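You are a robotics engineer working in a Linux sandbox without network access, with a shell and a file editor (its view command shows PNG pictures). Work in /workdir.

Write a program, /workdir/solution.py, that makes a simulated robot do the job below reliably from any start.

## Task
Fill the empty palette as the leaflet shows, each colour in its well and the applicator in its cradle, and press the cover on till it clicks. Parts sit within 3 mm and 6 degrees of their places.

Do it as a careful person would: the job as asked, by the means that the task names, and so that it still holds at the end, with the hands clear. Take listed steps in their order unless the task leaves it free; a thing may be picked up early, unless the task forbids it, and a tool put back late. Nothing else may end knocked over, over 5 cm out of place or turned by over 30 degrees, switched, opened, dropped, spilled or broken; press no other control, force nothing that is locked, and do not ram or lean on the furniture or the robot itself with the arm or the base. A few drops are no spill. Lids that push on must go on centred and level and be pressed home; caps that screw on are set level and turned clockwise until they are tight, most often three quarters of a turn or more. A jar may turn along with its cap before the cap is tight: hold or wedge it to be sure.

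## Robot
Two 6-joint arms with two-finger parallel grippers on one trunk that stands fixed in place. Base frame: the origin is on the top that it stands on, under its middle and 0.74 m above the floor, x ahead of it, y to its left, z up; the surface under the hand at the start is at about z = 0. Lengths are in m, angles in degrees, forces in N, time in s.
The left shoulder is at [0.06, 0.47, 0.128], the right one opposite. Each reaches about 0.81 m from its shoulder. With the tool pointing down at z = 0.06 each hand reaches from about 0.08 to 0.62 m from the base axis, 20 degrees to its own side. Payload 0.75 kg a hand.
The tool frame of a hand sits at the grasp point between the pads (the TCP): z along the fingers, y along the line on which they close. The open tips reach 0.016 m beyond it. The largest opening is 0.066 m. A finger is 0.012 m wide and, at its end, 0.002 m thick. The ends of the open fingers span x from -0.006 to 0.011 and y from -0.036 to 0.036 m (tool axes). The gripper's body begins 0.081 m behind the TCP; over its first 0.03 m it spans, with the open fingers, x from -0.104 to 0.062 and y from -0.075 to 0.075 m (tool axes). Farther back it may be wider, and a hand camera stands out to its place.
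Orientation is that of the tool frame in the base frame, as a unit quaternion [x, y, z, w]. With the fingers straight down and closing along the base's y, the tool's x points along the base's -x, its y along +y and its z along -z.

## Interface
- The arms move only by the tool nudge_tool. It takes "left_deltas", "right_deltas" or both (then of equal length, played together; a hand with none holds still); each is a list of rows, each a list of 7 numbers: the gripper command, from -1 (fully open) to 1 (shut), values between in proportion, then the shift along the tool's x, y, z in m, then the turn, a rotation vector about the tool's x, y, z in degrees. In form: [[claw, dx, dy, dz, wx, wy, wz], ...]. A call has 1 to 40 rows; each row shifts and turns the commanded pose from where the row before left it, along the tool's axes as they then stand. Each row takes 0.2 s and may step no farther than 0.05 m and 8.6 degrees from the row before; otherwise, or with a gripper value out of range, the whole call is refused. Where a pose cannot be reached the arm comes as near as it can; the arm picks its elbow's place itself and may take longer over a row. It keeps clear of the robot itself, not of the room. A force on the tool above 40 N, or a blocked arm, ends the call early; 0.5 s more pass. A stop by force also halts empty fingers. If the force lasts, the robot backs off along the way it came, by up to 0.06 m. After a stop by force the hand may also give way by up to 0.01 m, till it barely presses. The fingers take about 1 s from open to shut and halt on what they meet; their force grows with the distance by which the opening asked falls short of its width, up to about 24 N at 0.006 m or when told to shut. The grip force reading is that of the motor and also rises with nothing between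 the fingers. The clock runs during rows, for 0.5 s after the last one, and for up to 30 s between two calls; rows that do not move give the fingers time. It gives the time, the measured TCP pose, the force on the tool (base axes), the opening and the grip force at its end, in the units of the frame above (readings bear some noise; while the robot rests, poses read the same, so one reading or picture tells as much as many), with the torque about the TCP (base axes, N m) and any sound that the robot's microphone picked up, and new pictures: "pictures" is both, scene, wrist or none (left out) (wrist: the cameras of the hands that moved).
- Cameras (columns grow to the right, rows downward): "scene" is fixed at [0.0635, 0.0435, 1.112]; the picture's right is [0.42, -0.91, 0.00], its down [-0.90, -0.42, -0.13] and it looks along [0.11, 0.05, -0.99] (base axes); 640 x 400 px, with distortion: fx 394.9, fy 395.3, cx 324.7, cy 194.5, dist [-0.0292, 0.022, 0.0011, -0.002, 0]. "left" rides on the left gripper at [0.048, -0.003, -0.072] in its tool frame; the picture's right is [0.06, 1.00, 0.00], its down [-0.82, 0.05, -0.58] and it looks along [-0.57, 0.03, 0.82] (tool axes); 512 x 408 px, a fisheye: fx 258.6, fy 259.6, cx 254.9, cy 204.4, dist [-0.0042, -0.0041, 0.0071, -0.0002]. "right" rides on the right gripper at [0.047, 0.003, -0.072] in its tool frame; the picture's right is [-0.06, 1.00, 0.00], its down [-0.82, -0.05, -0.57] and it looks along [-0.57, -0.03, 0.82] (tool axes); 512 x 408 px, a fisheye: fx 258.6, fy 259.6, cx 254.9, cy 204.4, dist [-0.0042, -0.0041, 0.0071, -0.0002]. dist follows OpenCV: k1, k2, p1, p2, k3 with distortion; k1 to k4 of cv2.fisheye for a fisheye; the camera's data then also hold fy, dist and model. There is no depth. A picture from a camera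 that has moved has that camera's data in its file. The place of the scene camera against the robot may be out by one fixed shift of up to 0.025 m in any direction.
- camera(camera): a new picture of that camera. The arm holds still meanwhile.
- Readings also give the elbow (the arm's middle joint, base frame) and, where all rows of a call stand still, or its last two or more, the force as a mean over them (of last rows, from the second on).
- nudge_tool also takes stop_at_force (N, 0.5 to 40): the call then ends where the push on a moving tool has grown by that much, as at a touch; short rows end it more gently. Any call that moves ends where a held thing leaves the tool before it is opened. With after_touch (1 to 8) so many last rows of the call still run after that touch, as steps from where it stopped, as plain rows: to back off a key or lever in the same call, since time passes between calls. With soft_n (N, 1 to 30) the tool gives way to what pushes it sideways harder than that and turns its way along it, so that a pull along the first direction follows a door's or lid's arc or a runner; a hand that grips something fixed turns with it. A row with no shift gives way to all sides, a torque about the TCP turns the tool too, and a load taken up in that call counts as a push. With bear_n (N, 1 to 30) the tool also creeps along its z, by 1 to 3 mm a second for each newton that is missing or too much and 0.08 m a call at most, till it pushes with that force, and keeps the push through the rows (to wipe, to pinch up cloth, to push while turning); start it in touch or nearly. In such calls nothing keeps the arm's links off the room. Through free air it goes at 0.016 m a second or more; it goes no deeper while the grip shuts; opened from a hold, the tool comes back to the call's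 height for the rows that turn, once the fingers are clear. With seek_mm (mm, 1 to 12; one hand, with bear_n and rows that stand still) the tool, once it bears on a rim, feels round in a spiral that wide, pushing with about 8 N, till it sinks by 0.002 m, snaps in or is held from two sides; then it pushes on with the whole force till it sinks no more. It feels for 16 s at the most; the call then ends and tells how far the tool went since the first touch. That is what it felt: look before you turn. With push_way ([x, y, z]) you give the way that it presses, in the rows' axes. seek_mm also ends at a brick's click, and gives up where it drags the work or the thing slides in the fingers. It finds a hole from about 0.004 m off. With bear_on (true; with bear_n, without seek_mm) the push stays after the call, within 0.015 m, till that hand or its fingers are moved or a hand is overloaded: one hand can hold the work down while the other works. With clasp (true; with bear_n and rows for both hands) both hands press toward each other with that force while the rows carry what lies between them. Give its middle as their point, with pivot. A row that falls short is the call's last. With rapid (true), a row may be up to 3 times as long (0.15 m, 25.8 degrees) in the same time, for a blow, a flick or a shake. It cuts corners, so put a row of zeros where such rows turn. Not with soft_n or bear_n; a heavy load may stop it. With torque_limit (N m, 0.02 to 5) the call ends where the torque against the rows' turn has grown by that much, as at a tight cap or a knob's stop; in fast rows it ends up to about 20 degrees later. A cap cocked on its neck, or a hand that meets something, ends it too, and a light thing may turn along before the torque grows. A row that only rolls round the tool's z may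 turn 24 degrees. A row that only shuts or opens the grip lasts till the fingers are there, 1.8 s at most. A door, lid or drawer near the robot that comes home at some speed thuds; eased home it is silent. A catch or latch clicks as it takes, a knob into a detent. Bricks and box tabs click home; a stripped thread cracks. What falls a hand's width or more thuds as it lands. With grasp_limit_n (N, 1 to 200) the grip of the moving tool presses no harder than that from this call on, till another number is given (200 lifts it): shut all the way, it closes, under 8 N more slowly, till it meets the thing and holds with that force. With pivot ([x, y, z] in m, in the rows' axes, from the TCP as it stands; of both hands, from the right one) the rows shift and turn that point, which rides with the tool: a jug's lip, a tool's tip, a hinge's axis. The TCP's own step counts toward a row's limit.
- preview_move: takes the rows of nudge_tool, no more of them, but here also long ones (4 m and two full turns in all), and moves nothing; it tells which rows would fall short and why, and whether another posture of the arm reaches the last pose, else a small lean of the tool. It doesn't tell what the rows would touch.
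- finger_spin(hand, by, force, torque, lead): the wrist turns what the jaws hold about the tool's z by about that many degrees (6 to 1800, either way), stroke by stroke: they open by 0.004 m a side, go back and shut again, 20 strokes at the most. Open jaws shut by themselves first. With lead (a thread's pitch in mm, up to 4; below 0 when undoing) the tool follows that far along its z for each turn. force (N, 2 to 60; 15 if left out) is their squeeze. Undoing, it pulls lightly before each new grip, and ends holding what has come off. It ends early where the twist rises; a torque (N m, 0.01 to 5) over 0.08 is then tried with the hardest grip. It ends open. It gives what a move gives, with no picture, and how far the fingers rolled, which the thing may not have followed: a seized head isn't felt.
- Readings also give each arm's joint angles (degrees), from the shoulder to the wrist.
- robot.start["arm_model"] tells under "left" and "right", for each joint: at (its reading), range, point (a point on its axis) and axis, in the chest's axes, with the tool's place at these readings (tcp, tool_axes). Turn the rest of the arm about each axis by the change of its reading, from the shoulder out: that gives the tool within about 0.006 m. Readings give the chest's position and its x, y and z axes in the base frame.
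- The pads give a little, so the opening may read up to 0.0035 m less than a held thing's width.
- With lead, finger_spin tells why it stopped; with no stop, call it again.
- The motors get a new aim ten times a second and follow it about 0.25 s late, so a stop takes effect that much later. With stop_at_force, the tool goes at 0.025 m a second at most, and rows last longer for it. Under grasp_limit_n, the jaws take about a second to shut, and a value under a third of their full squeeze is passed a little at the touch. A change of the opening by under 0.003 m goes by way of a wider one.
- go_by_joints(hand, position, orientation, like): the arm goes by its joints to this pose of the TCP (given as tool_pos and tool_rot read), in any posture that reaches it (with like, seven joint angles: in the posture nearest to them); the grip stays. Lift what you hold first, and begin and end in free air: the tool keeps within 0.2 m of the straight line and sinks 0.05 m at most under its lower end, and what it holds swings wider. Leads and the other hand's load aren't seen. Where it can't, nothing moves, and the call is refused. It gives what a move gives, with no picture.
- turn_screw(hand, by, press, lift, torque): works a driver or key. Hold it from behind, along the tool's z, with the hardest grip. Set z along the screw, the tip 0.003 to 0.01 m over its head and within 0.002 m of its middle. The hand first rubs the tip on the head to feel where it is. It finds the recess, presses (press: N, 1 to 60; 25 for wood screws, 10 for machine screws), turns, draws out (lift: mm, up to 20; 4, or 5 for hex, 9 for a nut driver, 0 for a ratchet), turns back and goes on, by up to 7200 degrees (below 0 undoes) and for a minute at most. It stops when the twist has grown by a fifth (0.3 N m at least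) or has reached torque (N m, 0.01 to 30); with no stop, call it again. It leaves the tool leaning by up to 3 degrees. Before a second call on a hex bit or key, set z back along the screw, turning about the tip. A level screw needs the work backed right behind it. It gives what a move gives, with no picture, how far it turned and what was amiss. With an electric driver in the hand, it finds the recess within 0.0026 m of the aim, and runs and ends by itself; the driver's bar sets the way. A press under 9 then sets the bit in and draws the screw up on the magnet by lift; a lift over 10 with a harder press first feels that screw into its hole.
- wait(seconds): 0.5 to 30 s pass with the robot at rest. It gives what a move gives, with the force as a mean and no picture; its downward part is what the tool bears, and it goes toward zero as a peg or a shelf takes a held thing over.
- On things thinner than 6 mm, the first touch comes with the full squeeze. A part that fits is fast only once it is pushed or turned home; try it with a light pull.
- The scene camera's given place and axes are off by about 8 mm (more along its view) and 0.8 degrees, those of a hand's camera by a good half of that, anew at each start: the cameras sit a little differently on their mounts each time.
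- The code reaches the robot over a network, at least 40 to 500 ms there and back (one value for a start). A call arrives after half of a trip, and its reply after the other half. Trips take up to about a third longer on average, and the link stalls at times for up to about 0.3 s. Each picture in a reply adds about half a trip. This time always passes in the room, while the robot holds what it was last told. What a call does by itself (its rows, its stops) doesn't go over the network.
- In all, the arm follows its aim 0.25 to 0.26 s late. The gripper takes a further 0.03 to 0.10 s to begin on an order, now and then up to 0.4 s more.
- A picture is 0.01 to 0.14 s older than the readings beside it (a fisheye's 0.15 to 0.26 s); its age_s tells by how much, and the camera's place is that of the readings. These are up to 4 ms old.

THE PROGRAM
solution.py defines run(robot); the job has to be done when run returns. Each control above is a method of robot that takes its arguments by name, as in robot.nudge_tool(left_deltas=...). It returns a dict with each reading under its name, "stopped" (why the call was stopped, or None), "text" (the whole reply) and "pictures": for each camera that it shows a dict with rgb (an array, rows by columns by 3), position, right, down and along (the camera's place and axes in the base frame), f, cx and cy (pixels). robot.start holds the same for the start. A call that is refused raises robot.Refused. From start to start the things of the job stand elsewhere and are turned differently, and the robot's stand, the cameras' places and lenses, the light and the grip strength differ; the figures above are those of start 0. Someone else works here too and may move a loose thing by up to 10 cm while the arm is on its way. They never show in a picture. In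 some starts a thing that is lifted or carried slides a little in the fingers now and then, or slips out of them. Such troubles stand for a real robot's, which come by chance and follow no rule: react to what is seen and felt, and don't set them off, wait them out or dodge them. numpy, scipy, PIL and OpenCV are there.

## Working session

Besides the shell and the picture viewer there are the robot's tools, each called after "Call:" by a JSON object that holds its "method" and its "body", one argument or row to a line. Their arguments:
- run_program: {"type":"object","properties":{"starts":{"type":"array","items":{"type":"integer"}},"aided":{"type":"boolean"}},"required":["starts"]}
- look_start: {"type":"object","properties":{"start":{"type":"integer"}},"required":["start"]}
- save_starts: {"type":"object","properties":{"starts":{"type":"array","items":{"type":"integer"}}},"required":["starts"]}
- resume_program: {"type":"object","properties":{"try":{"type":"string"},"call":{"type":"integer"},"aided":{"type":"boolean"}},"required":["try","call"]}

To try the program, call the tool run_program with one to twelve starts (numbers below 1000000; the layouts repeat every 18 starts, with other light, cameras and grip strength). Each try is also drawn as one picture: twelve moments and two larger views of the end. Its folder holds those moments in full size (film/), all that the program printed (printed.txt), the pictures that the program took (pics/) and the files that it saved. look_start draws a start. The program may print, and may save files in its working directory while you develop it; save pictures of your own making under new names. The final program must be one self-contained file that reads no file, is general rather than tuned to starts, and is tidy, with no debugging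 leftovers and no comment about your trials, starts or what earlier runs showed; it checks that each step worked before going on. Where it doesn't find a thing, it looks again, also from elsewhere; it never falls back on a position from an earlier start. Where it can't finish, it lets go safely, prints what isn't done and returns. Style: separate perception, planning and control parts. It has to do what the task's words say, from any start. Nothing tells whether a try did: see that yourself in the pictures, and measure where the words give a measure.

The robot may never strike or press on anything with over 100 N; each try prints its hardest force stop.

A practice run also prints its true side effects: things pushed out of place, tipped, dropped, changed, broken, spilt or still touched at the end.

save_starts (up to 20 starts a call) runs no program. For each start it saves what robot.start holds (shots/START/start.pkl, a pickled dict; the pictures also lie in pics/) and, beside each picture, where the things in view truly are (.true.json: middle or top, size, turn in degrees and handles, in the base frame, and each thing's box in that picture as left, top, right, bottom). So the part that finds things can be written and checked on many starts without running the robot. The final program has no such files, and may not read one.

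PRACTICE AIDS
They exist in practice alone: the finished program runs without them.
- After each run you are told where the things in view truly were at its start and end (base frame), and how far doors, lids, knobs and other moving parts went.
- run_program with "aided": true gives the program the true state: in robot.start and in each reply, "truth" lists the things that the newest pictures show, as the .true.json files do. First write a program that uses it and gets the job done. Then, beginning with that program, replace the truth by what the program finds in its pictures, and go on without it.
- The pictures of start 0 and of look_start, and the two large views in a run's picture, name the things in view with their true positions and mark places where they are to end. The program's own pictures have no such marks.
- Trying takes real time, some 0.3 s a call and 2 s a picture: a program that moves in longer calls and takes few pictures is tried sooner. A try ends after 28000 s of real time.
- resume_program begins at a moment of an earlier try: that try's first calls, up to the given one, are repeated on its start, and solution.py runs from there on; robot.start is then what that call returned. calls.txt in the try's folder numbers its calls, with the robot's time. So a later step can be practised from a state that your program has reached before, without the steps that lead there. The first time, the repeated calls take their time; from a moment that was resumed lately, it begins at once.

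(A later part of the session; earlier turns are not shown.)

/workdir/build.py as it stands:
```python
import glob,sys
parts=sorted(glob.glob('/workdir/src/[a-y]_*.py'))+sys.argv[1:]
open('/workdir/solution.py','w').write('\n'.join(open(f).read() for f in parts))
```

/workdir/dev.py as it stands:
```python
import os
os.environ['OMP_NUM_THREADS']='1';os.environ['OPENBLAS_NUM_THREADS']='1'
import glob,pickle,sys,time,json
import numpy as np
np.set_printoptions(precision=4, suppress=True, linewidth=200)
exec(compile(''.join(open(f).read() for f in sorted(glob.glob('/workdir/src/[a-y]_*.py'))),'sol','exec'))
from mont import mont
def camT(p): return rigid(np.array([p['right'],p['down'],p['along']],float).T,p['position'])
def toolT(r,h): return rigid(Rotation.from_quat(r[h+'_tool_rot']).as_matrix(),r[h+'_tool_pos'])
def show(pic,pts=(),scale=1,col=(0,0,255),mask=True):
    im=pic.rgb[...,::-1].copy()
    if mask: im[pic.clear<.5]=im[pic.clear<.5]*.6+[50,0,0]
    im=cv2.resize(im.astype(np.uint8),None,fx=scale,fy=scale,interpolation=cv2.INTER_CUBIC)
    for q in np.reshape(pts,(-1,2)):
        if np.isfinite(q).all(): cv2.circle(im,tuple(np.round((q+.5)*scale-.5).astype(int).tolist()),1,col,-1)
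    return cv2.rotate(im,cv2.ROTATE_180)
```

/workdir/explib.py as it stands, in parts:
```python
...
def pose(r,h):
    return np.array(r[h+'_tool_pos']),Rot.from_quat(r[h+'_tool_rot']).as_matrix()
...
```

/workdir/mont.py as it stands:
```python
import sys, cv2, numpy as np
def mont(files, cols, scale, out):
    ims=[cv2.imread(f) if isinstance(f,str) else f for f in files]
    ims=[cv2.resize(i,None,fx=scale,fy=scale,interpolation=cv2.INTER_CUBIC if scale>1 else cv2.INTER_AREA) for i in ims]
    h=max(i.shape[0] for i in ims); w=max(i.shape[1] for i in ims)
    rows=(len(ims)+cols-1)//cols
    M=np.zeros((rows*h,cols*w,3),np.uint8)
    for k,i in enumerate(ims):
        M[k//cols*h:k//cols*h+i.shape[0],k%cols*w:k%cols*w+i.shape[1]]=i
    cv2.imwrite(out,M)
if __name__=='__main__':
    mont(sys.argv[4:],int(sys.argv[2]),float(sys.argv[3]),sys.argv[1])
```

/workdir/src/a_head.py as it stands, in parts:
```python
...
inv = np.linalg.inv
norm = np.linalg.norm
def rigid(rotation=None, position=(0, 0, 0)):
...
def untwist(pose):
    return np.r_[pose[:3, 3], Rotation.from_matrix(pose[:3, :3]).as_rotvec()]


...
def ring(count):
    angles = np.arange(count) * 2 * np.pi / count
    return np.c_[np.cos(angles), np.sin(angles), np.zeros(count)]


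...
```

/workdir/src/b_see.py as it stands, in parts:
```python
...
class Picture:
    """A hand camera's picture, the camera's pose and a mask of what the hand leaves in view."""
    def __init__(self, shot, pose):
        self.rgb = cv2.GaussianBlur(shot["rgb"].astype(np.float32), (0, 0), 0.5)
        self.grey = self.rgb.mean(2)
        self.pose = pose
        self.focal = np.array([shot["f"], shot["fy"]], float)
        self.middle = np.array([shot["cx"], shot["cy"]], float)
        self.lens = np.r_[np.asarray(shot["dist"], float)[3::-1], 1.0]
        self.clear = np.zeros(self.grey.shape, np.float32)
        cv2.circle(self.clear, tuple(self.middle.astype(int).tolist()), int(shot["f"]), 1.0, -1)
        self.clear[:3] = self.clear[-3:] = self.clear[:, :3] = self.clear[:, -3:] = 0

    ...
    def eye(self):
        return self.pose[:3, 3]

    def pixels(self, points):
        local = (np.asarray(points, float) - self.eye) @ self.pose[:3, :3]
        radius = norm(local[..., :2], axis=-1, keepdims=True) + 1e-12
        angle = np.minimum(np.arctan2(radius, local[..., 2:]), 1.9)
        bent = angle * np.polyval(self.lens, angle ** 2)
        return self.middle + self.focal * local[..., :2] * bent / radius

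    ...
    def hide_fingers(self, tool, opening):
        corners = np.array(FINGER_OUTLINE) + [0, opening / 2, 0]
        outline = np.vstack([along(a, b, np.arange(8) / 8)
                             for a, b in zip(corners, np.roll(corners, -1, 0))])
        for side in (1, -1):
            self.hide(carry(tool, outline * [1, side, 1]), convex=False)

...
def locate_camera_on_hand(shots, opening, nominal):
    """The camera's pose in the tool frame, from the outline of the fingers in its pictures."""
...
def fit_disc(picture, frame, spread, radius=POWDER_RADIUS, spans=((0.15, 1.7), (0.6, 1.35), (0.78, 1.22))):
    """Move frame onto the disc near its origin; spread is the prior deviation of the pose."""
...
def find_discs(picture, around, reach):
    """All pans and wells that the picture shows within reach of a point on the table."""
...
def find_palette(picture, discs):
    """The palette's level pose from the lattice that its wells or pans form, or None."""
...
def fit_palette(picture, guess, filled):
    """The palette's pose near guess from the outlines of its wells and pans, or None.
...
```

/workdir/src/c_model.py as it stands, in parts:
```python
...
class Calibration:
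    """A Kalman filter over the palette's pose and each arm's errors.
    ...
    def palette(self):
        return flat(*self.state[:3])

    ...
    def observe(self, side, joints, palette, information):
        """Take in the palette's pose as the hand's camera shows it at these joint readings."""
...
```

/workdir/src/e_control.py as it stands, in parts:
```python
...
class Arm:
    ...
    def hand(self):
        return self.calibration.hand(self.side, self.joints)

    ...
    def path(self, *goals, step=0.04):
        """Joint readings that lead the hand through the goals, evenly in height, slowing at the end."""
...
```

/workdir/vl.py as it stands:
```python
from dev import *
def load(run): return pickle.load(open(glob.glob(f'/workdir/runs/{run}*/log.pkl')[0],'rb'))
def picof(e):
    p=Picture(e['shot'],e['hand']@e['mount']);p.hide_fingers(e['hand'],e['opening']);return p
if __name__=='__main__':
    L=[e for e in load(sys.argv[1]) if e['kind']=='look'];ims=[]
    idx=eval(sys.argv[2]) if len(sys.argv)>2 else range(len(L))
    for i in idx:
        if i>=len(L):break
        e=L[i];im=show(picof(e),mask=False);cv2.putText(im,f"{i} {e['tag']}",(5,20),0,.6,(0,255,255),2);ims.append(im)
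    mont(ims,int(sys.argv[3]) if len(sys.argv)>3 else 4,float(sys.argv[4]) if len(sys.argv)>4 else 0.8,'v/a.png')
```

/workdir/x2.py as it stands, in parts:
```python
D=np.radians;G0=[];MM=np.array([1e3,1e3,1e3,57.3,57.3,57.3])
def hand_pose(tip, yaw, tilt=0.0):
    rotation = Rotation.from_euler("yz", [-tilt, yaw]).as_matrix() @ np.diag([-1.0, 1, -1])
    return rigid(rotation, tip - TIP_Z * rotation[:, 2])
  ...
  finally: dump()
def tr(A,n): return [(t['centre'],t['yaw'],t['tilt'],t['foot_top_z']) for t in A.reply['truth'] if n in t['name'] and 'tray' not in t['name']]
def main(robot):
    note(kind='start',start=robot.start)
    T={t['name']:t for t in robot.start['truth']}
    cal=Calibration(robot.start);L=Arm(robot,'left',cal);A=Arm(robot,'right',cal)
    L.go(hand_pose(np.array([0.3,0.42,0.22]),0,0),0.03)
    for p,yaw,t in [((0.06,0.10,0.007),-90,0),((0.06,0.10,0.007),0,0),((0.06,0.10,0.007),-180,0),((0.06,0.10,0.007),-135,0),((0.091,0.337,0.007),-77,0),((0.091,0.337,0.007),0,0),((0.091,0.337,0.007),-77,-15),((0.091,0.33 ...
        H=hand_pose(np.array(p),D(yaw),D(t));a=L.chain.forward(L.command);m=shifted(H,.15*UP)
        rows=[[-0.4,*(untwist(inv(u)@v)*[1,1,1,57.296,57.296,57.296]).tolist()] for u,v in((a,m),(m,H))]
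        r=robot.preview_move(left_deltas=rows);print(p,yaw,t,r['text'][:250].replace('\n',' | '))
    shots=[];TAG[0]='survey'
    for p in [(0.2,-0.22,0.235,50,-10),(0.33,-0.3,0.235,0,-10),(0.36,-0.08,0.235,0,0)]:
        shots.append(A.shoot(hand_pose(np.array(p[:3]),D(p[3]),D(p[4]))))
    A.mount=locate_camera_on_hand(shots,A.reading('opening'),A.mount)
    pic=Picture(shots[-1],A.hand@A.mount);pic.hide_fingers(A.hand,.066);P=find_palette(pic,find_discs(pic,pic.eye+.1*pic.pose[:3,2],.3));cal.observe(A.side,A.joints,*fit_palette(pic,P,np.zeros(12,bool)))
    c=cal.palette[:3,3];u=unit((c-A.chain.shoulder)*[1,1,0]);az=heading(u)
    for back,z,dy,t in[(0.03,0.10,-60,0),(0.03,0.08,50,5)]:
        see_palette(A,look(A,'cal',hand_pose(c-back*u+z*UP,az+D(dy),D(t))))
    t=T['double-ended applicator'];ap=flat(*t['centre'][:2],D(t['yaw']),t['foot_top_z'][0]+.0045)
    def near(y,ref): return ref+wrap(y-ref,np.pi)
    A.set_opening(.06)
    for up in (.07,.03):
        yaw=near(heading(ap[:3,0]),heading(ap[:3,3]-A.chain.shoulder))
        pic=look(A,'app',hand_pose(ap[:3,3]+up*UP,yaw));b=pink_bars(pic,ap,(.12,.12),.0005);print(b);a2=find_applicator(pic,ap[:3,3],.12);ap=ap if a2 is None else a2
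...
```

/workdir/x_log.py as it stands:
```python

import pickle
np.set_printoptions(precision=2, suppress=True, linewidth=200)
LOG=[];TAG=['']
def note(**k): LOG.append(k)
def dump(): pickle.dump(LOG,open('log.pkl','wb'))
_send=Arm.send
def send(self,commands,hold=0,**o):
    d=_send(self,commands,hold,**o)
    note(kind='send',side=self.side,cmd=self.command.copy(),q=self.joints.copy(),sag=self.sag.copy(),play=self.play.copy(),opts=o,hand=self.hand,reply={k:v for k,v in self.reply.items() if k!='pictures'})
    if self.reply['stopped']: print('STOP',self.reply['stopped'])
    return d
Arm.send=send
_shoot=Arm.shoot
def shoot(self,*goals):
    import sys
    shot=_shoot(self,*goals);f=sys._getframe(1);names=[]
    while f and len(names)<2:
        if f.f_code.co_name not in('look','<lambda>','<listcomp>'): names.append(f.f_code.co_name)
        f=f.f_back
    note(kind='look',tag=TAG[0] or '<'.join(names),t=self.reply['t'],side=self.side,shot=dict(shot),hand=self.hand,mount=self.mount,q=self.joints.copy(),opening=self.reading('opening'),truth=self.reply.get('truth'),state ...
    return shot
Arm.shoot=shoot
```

```bash
cd /workdir; cat $(ls -d runs/* | tail -1)/printed.txt | cut -c1-330 | head -24
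```

```text
(0.06, 0.1, 0.007) -90 0 every row is in reach
(0.06, 0.1, 0.007) 0 0 every row is in reach
(0.06, 0.1, 0.007) -180 0 every row is in reach
(0.06, 0.1, 0.007) -135 0 left hand would fall short: row 2 (row 2: the arm would meet the robot's body; short by 0.043 m and 0.0 degrees; no clear posture reaches the last pose from here; it does with the tool turned by [-11.0, -11.0, 0.0] degrees about the base axes)
(0.091, 0.337, 0.007) -77 0 every row is in reach
(0.091, 0.337, 0.007) 0 0 left hand would fall short: row 2 (row 2: the arm would meet the robot's body; short by 0.072 m and 0.0 degrees; no clear posture reaches the last pose from here)
(0.091, 0.337, 0.007) -77 -15 every row is in reach
(0.091, 0.337, 0.007) 60 0 left hand would fall short: row 2 (row 2: the arm would meet the robot's body; short by 0.069 m and 0.0 degrees; no clear posture reaches the last pose from here; it does with the tool turned by [29.0, 8.0, 0.0] degrees about the base axes)
Traceback (most recent call last):
  File "solution.py", line 814, in run
    try: main(robot)
         ~~~~^^^^^^^
  File "solution.py", line 830, in main
    pic=Picture(shots[-1],A.hand@A.mount);pic.hide_fingers(A.hand,.066);P=find_palette(pic,find_discs(pic,pic.eye+.1*pic.pose[:3,2],.3));cal.observe(A.side,A.joints,*fit_palette(pic,P,np.zeros(12,bool)))
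                                                                                                                                                                      ~~~~~~~~~~~^^^^^^^^^^^^^^^^^^^^^^^^^
  File "solution.py", line 424, in fit_palette
    outlines = [disc_outline(picture, pose @ rigid(None, top), POWDER_RADIUS, span,
                                      ~~~~~^~~~~~~~~~~~~~~~~~
ValueError: matmul: Input operand 0 does not have enough dimensions (has 0, gufunc core with signature (n?,k),(k,m?)->(n?,m?) requires 1)
```

```bash
cd /workdir; cat > t4.py <<'E'
from vl import *
L=[e for e in load('008') if e['kind']=='look'];ims=[]
X=locate_camera_on_hand([e['shot'] for e in L[:3]],L[0]['opening'],L[0]['mount']);print((X-L[0]['mount'])[:3,3])
for e in L:
    e['mount']=X;pic=picof(e);D=find_discs(pic,pic.eye+.1*pic.pose[:3,2],.3);print(len(D),find_palette(pic,D) is not None)
    ims.append(show(pic,[pic.pixels(d.centre+ring(16)*.014) for d in D],1.2))
mont(ims,3,1,'v/a.png')
E
python t4.py
```

```text
[0.0043 0.0013 0.0011]
21 True
18 True
28 False
```

View /workdir/v/a.png

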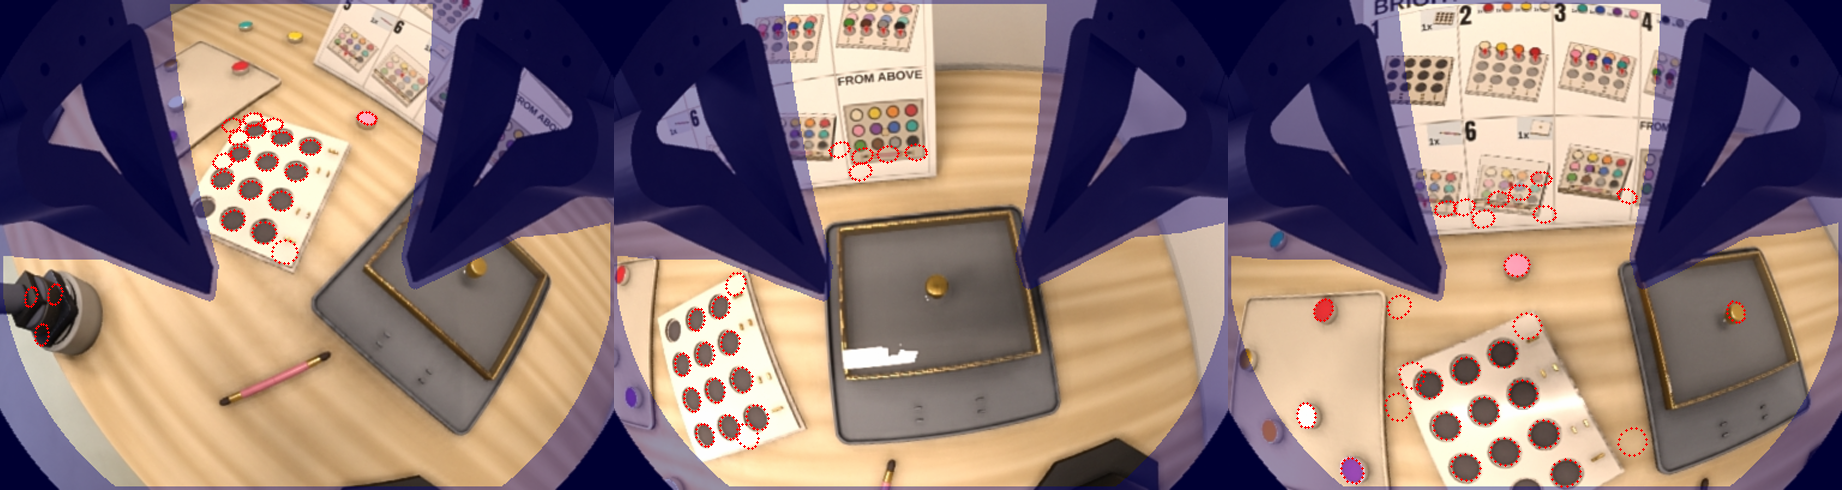

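```bash
cd /workdir; python - <<'E'
s=open('x2.py').read()
a=s.index("    for p,yaw,t in [((0.06");b=s.index("    shots=[];TAG")
s=s[:a]+s[b:]
s=s.replace("shots.append(A.shoot(hand_pose(np.array(p[:3]),D(p[3]),D(p[4]))))","shots.append(A.shoot(hand_pose(np.array(p[:3]),D(p[3]),D(p[4]))));Q.append(A.joints)").replace("shots=[];TAG","Q=[];shots=[];TAG")
a=s.index("    pic=Picture(shots[-1]");b=s.index("    c=cal.palette[:3,3]")
s=s[:a]+"""    for sh,q in zip(shots,Q):
        H=cal.hand('right',q);pic=Picture(sh,H@A.mount);pic.hide_fingers(H,.066);P=find_palette(pic,find_discs(pic,pic.eye+.1*pic.pose[:3,2],.3))
        F=None if P is None else fit_palette(pic,P,np.zeros(12,bool))
        if F: cal.observe(A.side,q,*F)
"""+s[b:]
open('x2.py','w').write(s)
s=open('src/b_see.py').read()
s=s.replace('int(shot["f"]), 1.0, -1)','int(1.06 * shot["f"]), 1.0, -1)')
open('src/b_see.py','w').write(s)
E
python build.py x_log.py x2.py
```

```text
(no output)
```

Call:
{"method": "run_program", "body": {
  "starts": [8],
  "aided": true
}}

```text
start 8: the program ran to its end; ended at 91 s after 47 calls; force stops 0; side effects: none; picture: runs/009_start8/film.png
truly, at the start (base frame, m): empty palette middle [0.311, -0.058, 0.009], turned 19.0 degrees; cream eyeshadow pan middle [0.368, 0.393, 0.007], turned 8.0 degrees; yellow eyeshadow pan middle [0.589, 0.157, 0.007], turned -91.0 degrees; orange eyeshadow pan middle [0.29, 0.225, 0.011], turned 33.0 degrees; red eyeshadow pan middle [0.444, 0.15, 0.011], turned 164.0 degrees; pink eyeshadow pan middle [0.484, -0.089, 0.007], turned 140.0 degrees; purple eyeshadow pan middle [0.263, 0.104, 0.011], turned -75.0 degrees; blue eyeshadow pan middle [0.266, 0.297, 0.011], turned 156.0 degrees; teal eyeshadow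 pan middle [0.563, 0.279, 0.007], turned 93.0 degrees; green eyeshadow pan middle [0.282, 0.378, 0.007], turned 74.0 degrees; brown eyeshadow pan middle [0.226, 0.401, 0.007], turned 76.0 degrees; grey eyeshadow pan middle [0.142, 0.046, 0.007], turned -179.0 degrees; black eyeshadow pan middle [0.116, 0.101, 0.007], turned -141.0 degrees; double-ended applicator middle [0.145, -0.233, 0.005], turned 159.0 degrees; clear palette cover middle [0.377, -0.324, 0.024], turned -91.0 degrees; palette cover tray middle [0.349, -0.324, 0.005], turned -91.0 degrees
truly, at the end (base frame, m): empty palette middle [0.312, -0.056, 0.009], turned 19.0 degrees; cream eyeshadow pan middle [0.368, 0.393, 0.007], turned 8.0 degrees; yellow eyeshadow pan middle [0.589, 0.157, 0.007], turned -91.0 degrees; orange eyeshadow pan middle [0.29, 0.225, 0.011], turned 33.0 degrees; red eyeshadow pan middle [0.444, 0.15, 0.011], turned 164.0 degrees; pink eyeshadow pan middle [0.484, -0.089, 0.007], turned 140.0 degrees; purple eyeshadow pan middle [0.263, 0.104, 0.011], turned -75.0 degrees; blue eyeshadow pan middle [0.266, 0.297, 0.011], turned 156.0 degrees; teal eyeshadow pan middle [0.563, 0.279, 0.007], turned 93.0 degrees; green eyeshadow pan middle [0.282, 0.378, 0.007], turned 74.0 degrees; brown eyeshadow pan middle [0.226, 0.401, 0.007], turned 76.0 degrees; grey eyeshadow pan middle [0.142, 0.046, 0.007], turned -179.0 degrees; black eyeshadow pan middle [0.116, 0.101, 0.007], turned -141.0 degrees; double-ended applicator middle [0.333, -0.117, 0.017], turned 19.0 degrees; clear palette cover middle [0.312, -0.056, 0.025], turned -161.0 degrees; white eyeshadow pan middle [0.317, 0.164, 0.011], turned 90.0 degrees
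[(array([ 0.13, -0.23,  0.  ]), array([-0.94,  0.35,  0.  ]), np.float64(0.07696197021232401), np.True_)]
[(array([ 0.13, -0.23,  0.  ]), array([ 0.94, -0.35,  0.  ]), np.float64(0.07779156727478115), np.True_)]
grasp [-0.31  0.71  0.74  0.12 -0.12  0.2 ] [0.7, 0.8, 0.4]
0.008 17.8
[([0.33, -0.117, 0.041], 20.0, 0, [0.036, 0.046])]
hover [-0.5   0.62  0.31  0.07  0.01 -0.12]
hover [-0.35  0.71  1.13  0.18 -0.07  0.08]
down [-1.04 -0.08 -1.72  0.18  0.25  0.45] [0.2, -1.1, 8.1] []
[([0.332, -0.119, 0.017], 19.0, 0, [0.012, 0.021])]
[]
[([0.332, -0.119, 0.017], 19.0, 0, [0.012, 0.021])] [([0.311, -0.058, 0.009], 19.0, 0, [0.0, 0.017])]
[  1.05 -64.94  15.5   -0.05   0.03  -0.39]
cover [ 366.71 -317.94    5.77    0.81    0.33  -90.35] [0.17 0.4 ] 117
cover [ 367.35 -317.4     4.85    0.33    0.23  -90.37] [0.1  0.23] 98
grasp [-1.87 -0.2  -2.45 -0.17  0.58 -0.32]
0.0209 33.4
[([0.376, -0.325, 0.035], -91.0, 1, [0.014, 0.055])]
inhand [-0.32  1.4   0.14 -0.13 -0.15  0.06] 66 [0.07 0.19]
[([0.31, -0.06, 0.052], -161.0, 1, [0.03, 0.075])] [ 0.69  2.73  8.96  0.99 -0.14 -0.15]
low [ 0.12  0.15  1.38  0.06 -0.22 -0.24] [([0.31, -0.057, 0.041], -161.0, 0, [0.02, 0.062])] [([0.311, -0.058, 0.009], 19.0, 0, [0.0, 0.017])]
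0.005 [-0.37  1.02 -2.54  0.26 -0.03 -0.07] [-0.58, -1.67, -0.93] []
0 [-0.94  0.13  0.18  0.17  0.04 -0.06] [-0.13, -0.96, 0.24] []
-0.004 [-1.16 -0.19  1.55  0.1   0.07 -0.06] [-0.76, -2.1, 3.39] ['heard: snap']
-0.008 [-1.35 -0.55  1.96 -0.06  0.17 -0.09] [-0.59, -1.54, 12.68] []
-0.012 [-1.48 -0.28  2.06 -0.12  0.27 -0.12] [-1.92, -3.53, 15.2] []
-0.016 [-1.55 -0.37  2.19 -0.28  0.4  -0.09] [-3.17, -5.36, 18.23] []
-0.02 [-1.6  -0.47  2.3  -0.44  0.5  -0.12] [-4.37, -7.54, 21.88] []
-0.025 [-1.53 -0.36  2.44 -0.54  0.56 -0.12] [-5.63, -10.41, 28.3] []
-0.03 [-1.8  -0.84  2.16 -0.77  0.7  -0.04] [-7.65, -13.11, 34.54] []
[([0.312, -0.056, 0.025], -161.0, 0, [0.005, 0.045])] [([0.312, -0.056, 0.008], 19.0, 0, [0.0, 0.017])]
[([0.312, -0.056, 0.025], -161.0, 0, [0.005, 0.045])] [([0.312, -0.056, 0.009], 19.0, 0, [0.0, 0.017])]
```

```bash
cd /workdir; cat $(ls -d runs/* | tail -1)/printed.txt | cut -c1-250 | head -14;  python vl.py 009 "range(5,20)" 4 0.9
```

```text
[(array([ 0.13, -0.23,  0.  ]), array([-0.94,  0.35,  0.  ]), np.float64(0.07696197021232401), np.True_)]
[(array([ 0.13, -0.23,  0.  ]), array([ 0.94, -0.35,  0.  ]), np.float64(0.07779156727478115), np.True_)]
grasp [-0.31  0.71  0.74  0.12 -0.12  0.2 ] [0.7, 0.8, 0.4]
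0.008 17.8
[([0.33, -0.117, 0.041], 20.0, 0, [0.036, 0.046])]
hover [-0.5   0.62  0.31  0.07  0.01 -0.12]
hover [-0.35  0.71  1.13  0.18 -0.07  0.08]
down [-1.04 -0.08 -1.72  0.18  0.25  0.45] [0.2, -1.1, 8.1] []
[([0.332, -0.119, 0.017], 19.0, 0, [0.012, 0.021])]
[]
[([0.332, -0.119, 0.017], 19.0, 0, [0.012, 0.021])] [([0.311, -0.058, 0.009], 19.0, 0, [0.0, 0.017])]
[  1.05 -64.94  15.5   -0.05   0.03  -0.39]
cover [ 366.71 -317.94    5.77    0.81    0.33  -90.35] [0.17 0.4 ] 117
cover [ 367.35 -317.4     4.85    0.33    0.23  -90.37] [0.1  0.23] 98
```

View /workdir/v/a.png

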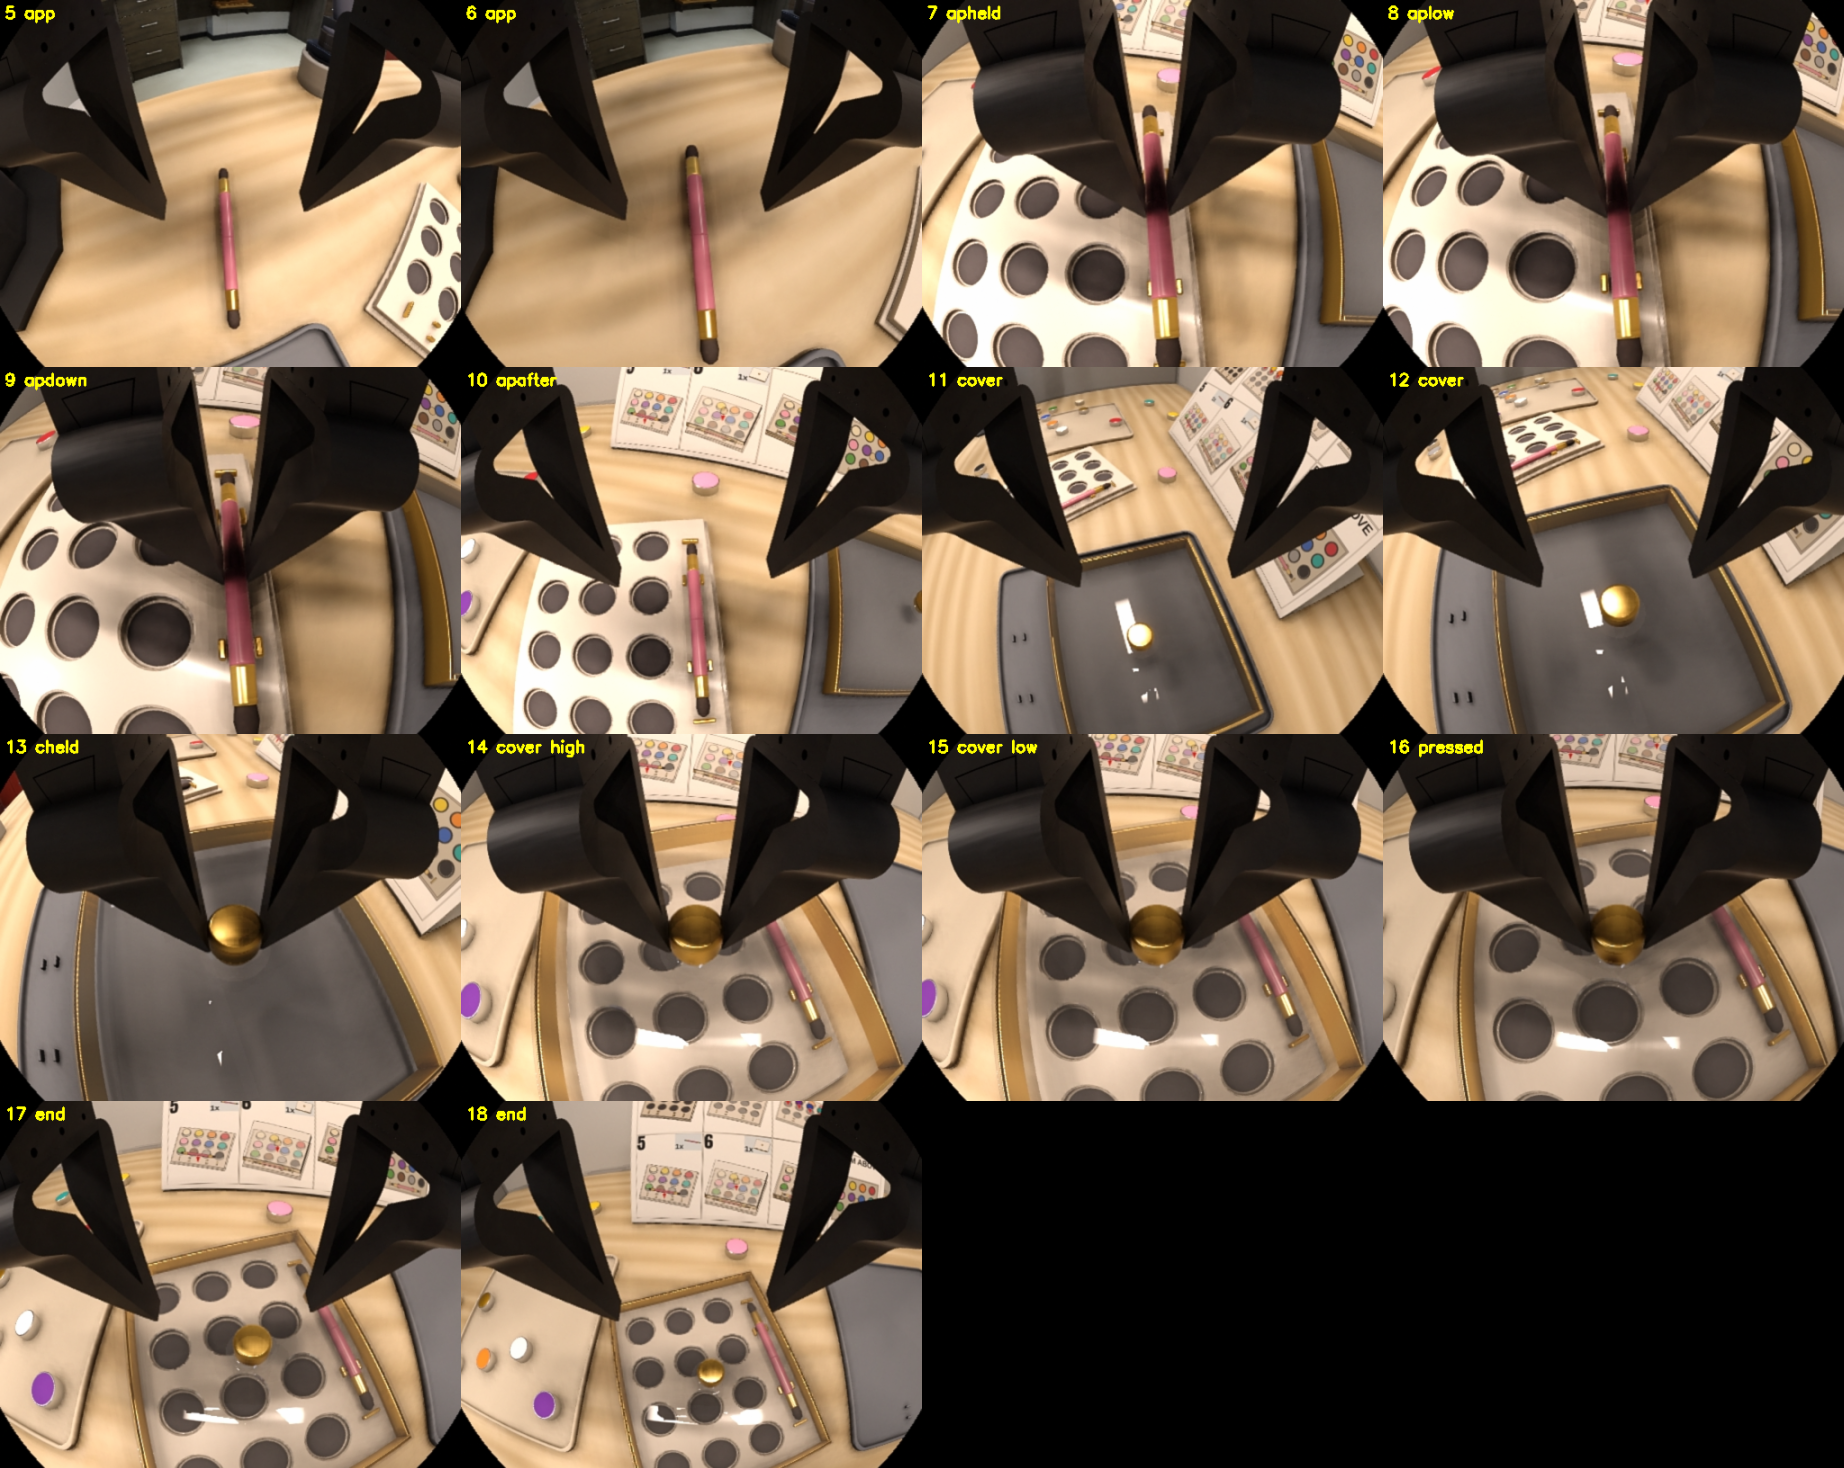

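```bash
cd /workdir; python - <<'E'
import sys;sys.path.insert(0,'/workdir')
from vl import *
np.set_printoptions(precision=1,suppress=True,linewidth=220,sign=' ',floatmode='fixed')
LL=load('007');K=[e for e in LL if e['kind']=='look'];cal=Calibration(LL[0]['start'])
st=np.r_[K[-1]['state'][:15],0,0,-0.001,np.zeros(15)]
out={};cur=None
for e in K:
    e=dict(e,hand=cal.hand('left',e['q'],st));p=picof(e)
    P=[t for t in e['truth'] if 'pan' in t['name'] and 'tray' not in t['name']]
    if e['tag'].startswith(('pan','open','after')):
        t=min(P,key=lambda t:norm(np.subtract(t['centre'],e['hand'][:3,3])))
        top=np.array([*t['centre'][:2],t['foot_top_z'][1]]);f,s=fit_disc(p,rigid(None,top-[.004,0,0]),[.01,.01,.01,1e-4,1e-4,1e-4]);c=f[:3,3];k=(top[2]-p.eye[2])/(c[2]-p.eye[2])
        out.setdefault(t['name'][:6],[]).append('%s %.2f'%(e['tag'][:4],k*13.9))
        if e['tag'][:4]=='open': held=inv(e['hand'])@rigid(None,p.eye+k*(c-p.eye));held[1,3]=0;cur=t['name'][:6]
    if e['tag']=='held':
        p.clear=Picture(e['shot'],p.pose).clear
        f,s=fit_disc(p,e['hand']@held,[.005,.005,.005,.03,.03,1e-4]);d=untwist(inv(e['hand']@held)@f)
        out[cur].append('held %s %.2f'%(d[:5]*[1e3,1e3,1e3,57,57],s))
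for k,v in out.items(): print(k,' | '.join(v))
E
```

```text
teal e pan 13.38 | pan 13.59 | open 13.70 | held [-0.5  0.4  0.9  0.2 -0.5] 0.93 | held [-0.3  0.2  0.1 -1.7  0.3] 0.88 | held [-0.4  0.3  0.4 -1.2 -0.1] 0.93 | afte 13.51
grey e pan 13.77 | pan 13.76 | open 14.10 | held [-0.1  1.0  1.2 -3.2 -0.6] 0.82 | held [-0.6  0.9  2.3 -1.8  1.5] 0.72 | held [-0.1  0.3 -0.6 -7.6 -5.5] 1.00 | afte 13.48
black  pan 13.49 | pan 13.65 | open 13.78 | held [ 0.1  0.2  0.5 -0.8 -2.2] 0.95 | held [-0.0  0.4  0.9 -1.3 -0.0] 0.95 | held [-0.0  0.2  0.7 -1.8  0.6] 0.93 | afte 13.53
cream  pan 14.56 | pan 14.46 | open 14.04 | held [ 0.1 -0.1  0.2  0.6 -0.6] 0.85 | held [-0.1  0.0  0.7  1.5 -0.6] 0.93 | held [-0.2  0.1  0.8  1.7 -1.0] 0.93 | afte 14.13
purple pan 13.50 | pan 13.65 | open 13.72 | held [ 0.3 -1.1 -0.6 -1.9 -0.7] 0.80 | held [ 0.1 -0.8  0.0 -1.8  0.5] 0.95 | held [-0.0 -0.8  0.6  0.1  0.1] 0.90 | afte 13.54
orange pan 13.47 | pan 13.72 | open 13.78 | held [-0.2  0.6  0.6 -0.2 -3.5] 0.97 | held [-0.4  0.7  1.1 -0.4 -1.1] 0.95 | held [-0.4  0.8  1.2 -0.9 -1.0] 0.95 | afte 13.59
```

```bash
cd /workdir; ls; ls src runs; wc -l src/*.py; cat build.py dev.py vl.py x_log.py
```

```text
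D.pkl
Ts.pkl
Ts2.pkl
build.py
dev.py
e1.py
e2.py
explib.py
g1.py
g2.py
g3.py
g4.py
g5.py
g6.py
g7.py
geo.py
mont.py
pics
runs
shots
solution.py
src
start0
t1.py
t2.py
t3.py
t4.py
trk.py
trk2.py
truth.py
v
vl.py
x1.py
x2.py
x_log.py
runs:
002_start1
003_start0
004_start1
004_start12
005_start0
006_start0
007_start15
008_start8
009_start8

src:
a_head.py
b_see.py
b_t.py
c_model.py
e_control.py
  140 src/a_head.py
  307 src/b_see.py
   75 src/b_t.py
  110 src/c_model.py
  132 src/e_control.py
  764 total
import glob,sys
parts=sorted(glob.glob('/workdir/src/[a-y]_*.py'))+sys.argv[1:]
open('/workdir/solution.py','w').write('\n'.join(open(f).read() for f in parts))
import os
os.environ['OMP_NUM_THREADS']='1';os.environ['OPENBLAS_NUM_THREADS']='1'
import glob,pickle,sys,time,json
import numpy as np
np.set_printoptions(precision=4, suppress=True, linewidth=200)
exec(compile(''.join(open(f).read() for f in sorted(glob.glob('/workdir/src/[a-y]_*.py'))),'sol','exec'))
from mont import mont
def camT(p): return rigid(np.array([p['right'],p['down'],p['along']],float).T,p['position'])
def toolT(r,h): return rigid(Rotation.from_quat(r[h+'_tool_rot']).as_matrix(),r[h+'_tool_pos'])
def show(pic,pts=(),scale=1,col=(0,0,255),mask=True):
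    im=pic.rgb[...,::-1].copy()
    if mask: im[pic.clear<.5]=im[pic.clear<.5]*.6+[50,0,0]
    im=cv2.resize(im.astype(np.uint8),None,fx=scale,fy=scale,interpolation=cv2.INTER_CUBIC)
    for q in np.reshape(pts,(-1,2)):
        if np.isfinite(q).all(): cv2.circle(im,tuple(np.round((q+.5)*scale-.5).astype(int).tolist()),1,col,-1)
    return cv2.rotate(im,cv2.ROTATE_180)
from dev import *
def load(run): return pickle.load(open(glob.glob(f'/workdir/runs/{run}*/log.pkl')[0],'rb'))
def picof(e):
    p=Picture(e['shot'],e['hand']@e['mount']);p.hide_fingers(e['hand'],e['opening']);return p
if __name__=='__main__':
    L=[e for e in load(sys.argv[1]) if e['kind']=='look'];ims=[]
    idx=eval(sys.argv[2]) if len(sys.argv)>2 else range(len(L))
    for i in idx:
        if i>=len(L):break
        e=L[i];im=show(picof(e),mask=False);cv2.putText(im,f"{i} {e['tag']}",(5,20),0,.6,(0,255,255),2);ims.append(im)
    mont(ims,int(sys.argv[3]) if len(sys.argv)>3 else 4,float(sys.argv[4]) if len(sys.argv)>4 else 0.8,'v/a.png')

import pickle
np.set_printoptions(precision=2, suppress=True, linewidth=200)
LOG=[];TAG=['']
def note(**k): LOG.append(k)
def dump(): pickle.dump(LOG,open('log.pkl','wb'))
_send=Arm.send
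def send(self,commands,hold=0,**o):
    d=_send(self,commands,hold,**o)
    note(kind='send',side=self.side,cmd=self.command.copy(),q=self.joints.copy(),sag=self.sag.copy(),play=self.play.copy(),opts=o,hand=self.hand,reply={k:v for k,v in self.reply.items() if k!='pictures'})
    if self.reply['stopped']: print('STOP',self.reply['stopped'])
    return d
Arm.send=send
_shoot=Arm.shoot
def shoot(self,*goals):
    import sys
    shot=_shoot(self,*goals);f=sys._getframe(1);names=[]
    while f and len(names)<2:
        if f.f_code.co_name not in('look','<lambda>','<listcomp>'): names.append(f.f_code.co_name)
        f=f.f_back
    note(kind='look',tag=TAG[0] or '<'.join(names),t=self.reply['t'],side=self.side,shot=dict(shot),hand=self.hand,mount=self.mount,q=self.joints.copy(),opening=self.reading('opening'),truth=self.reply.get('truth'),state=self.calibration.state.copy())
    return shot
Arm.shoot=shoot
```

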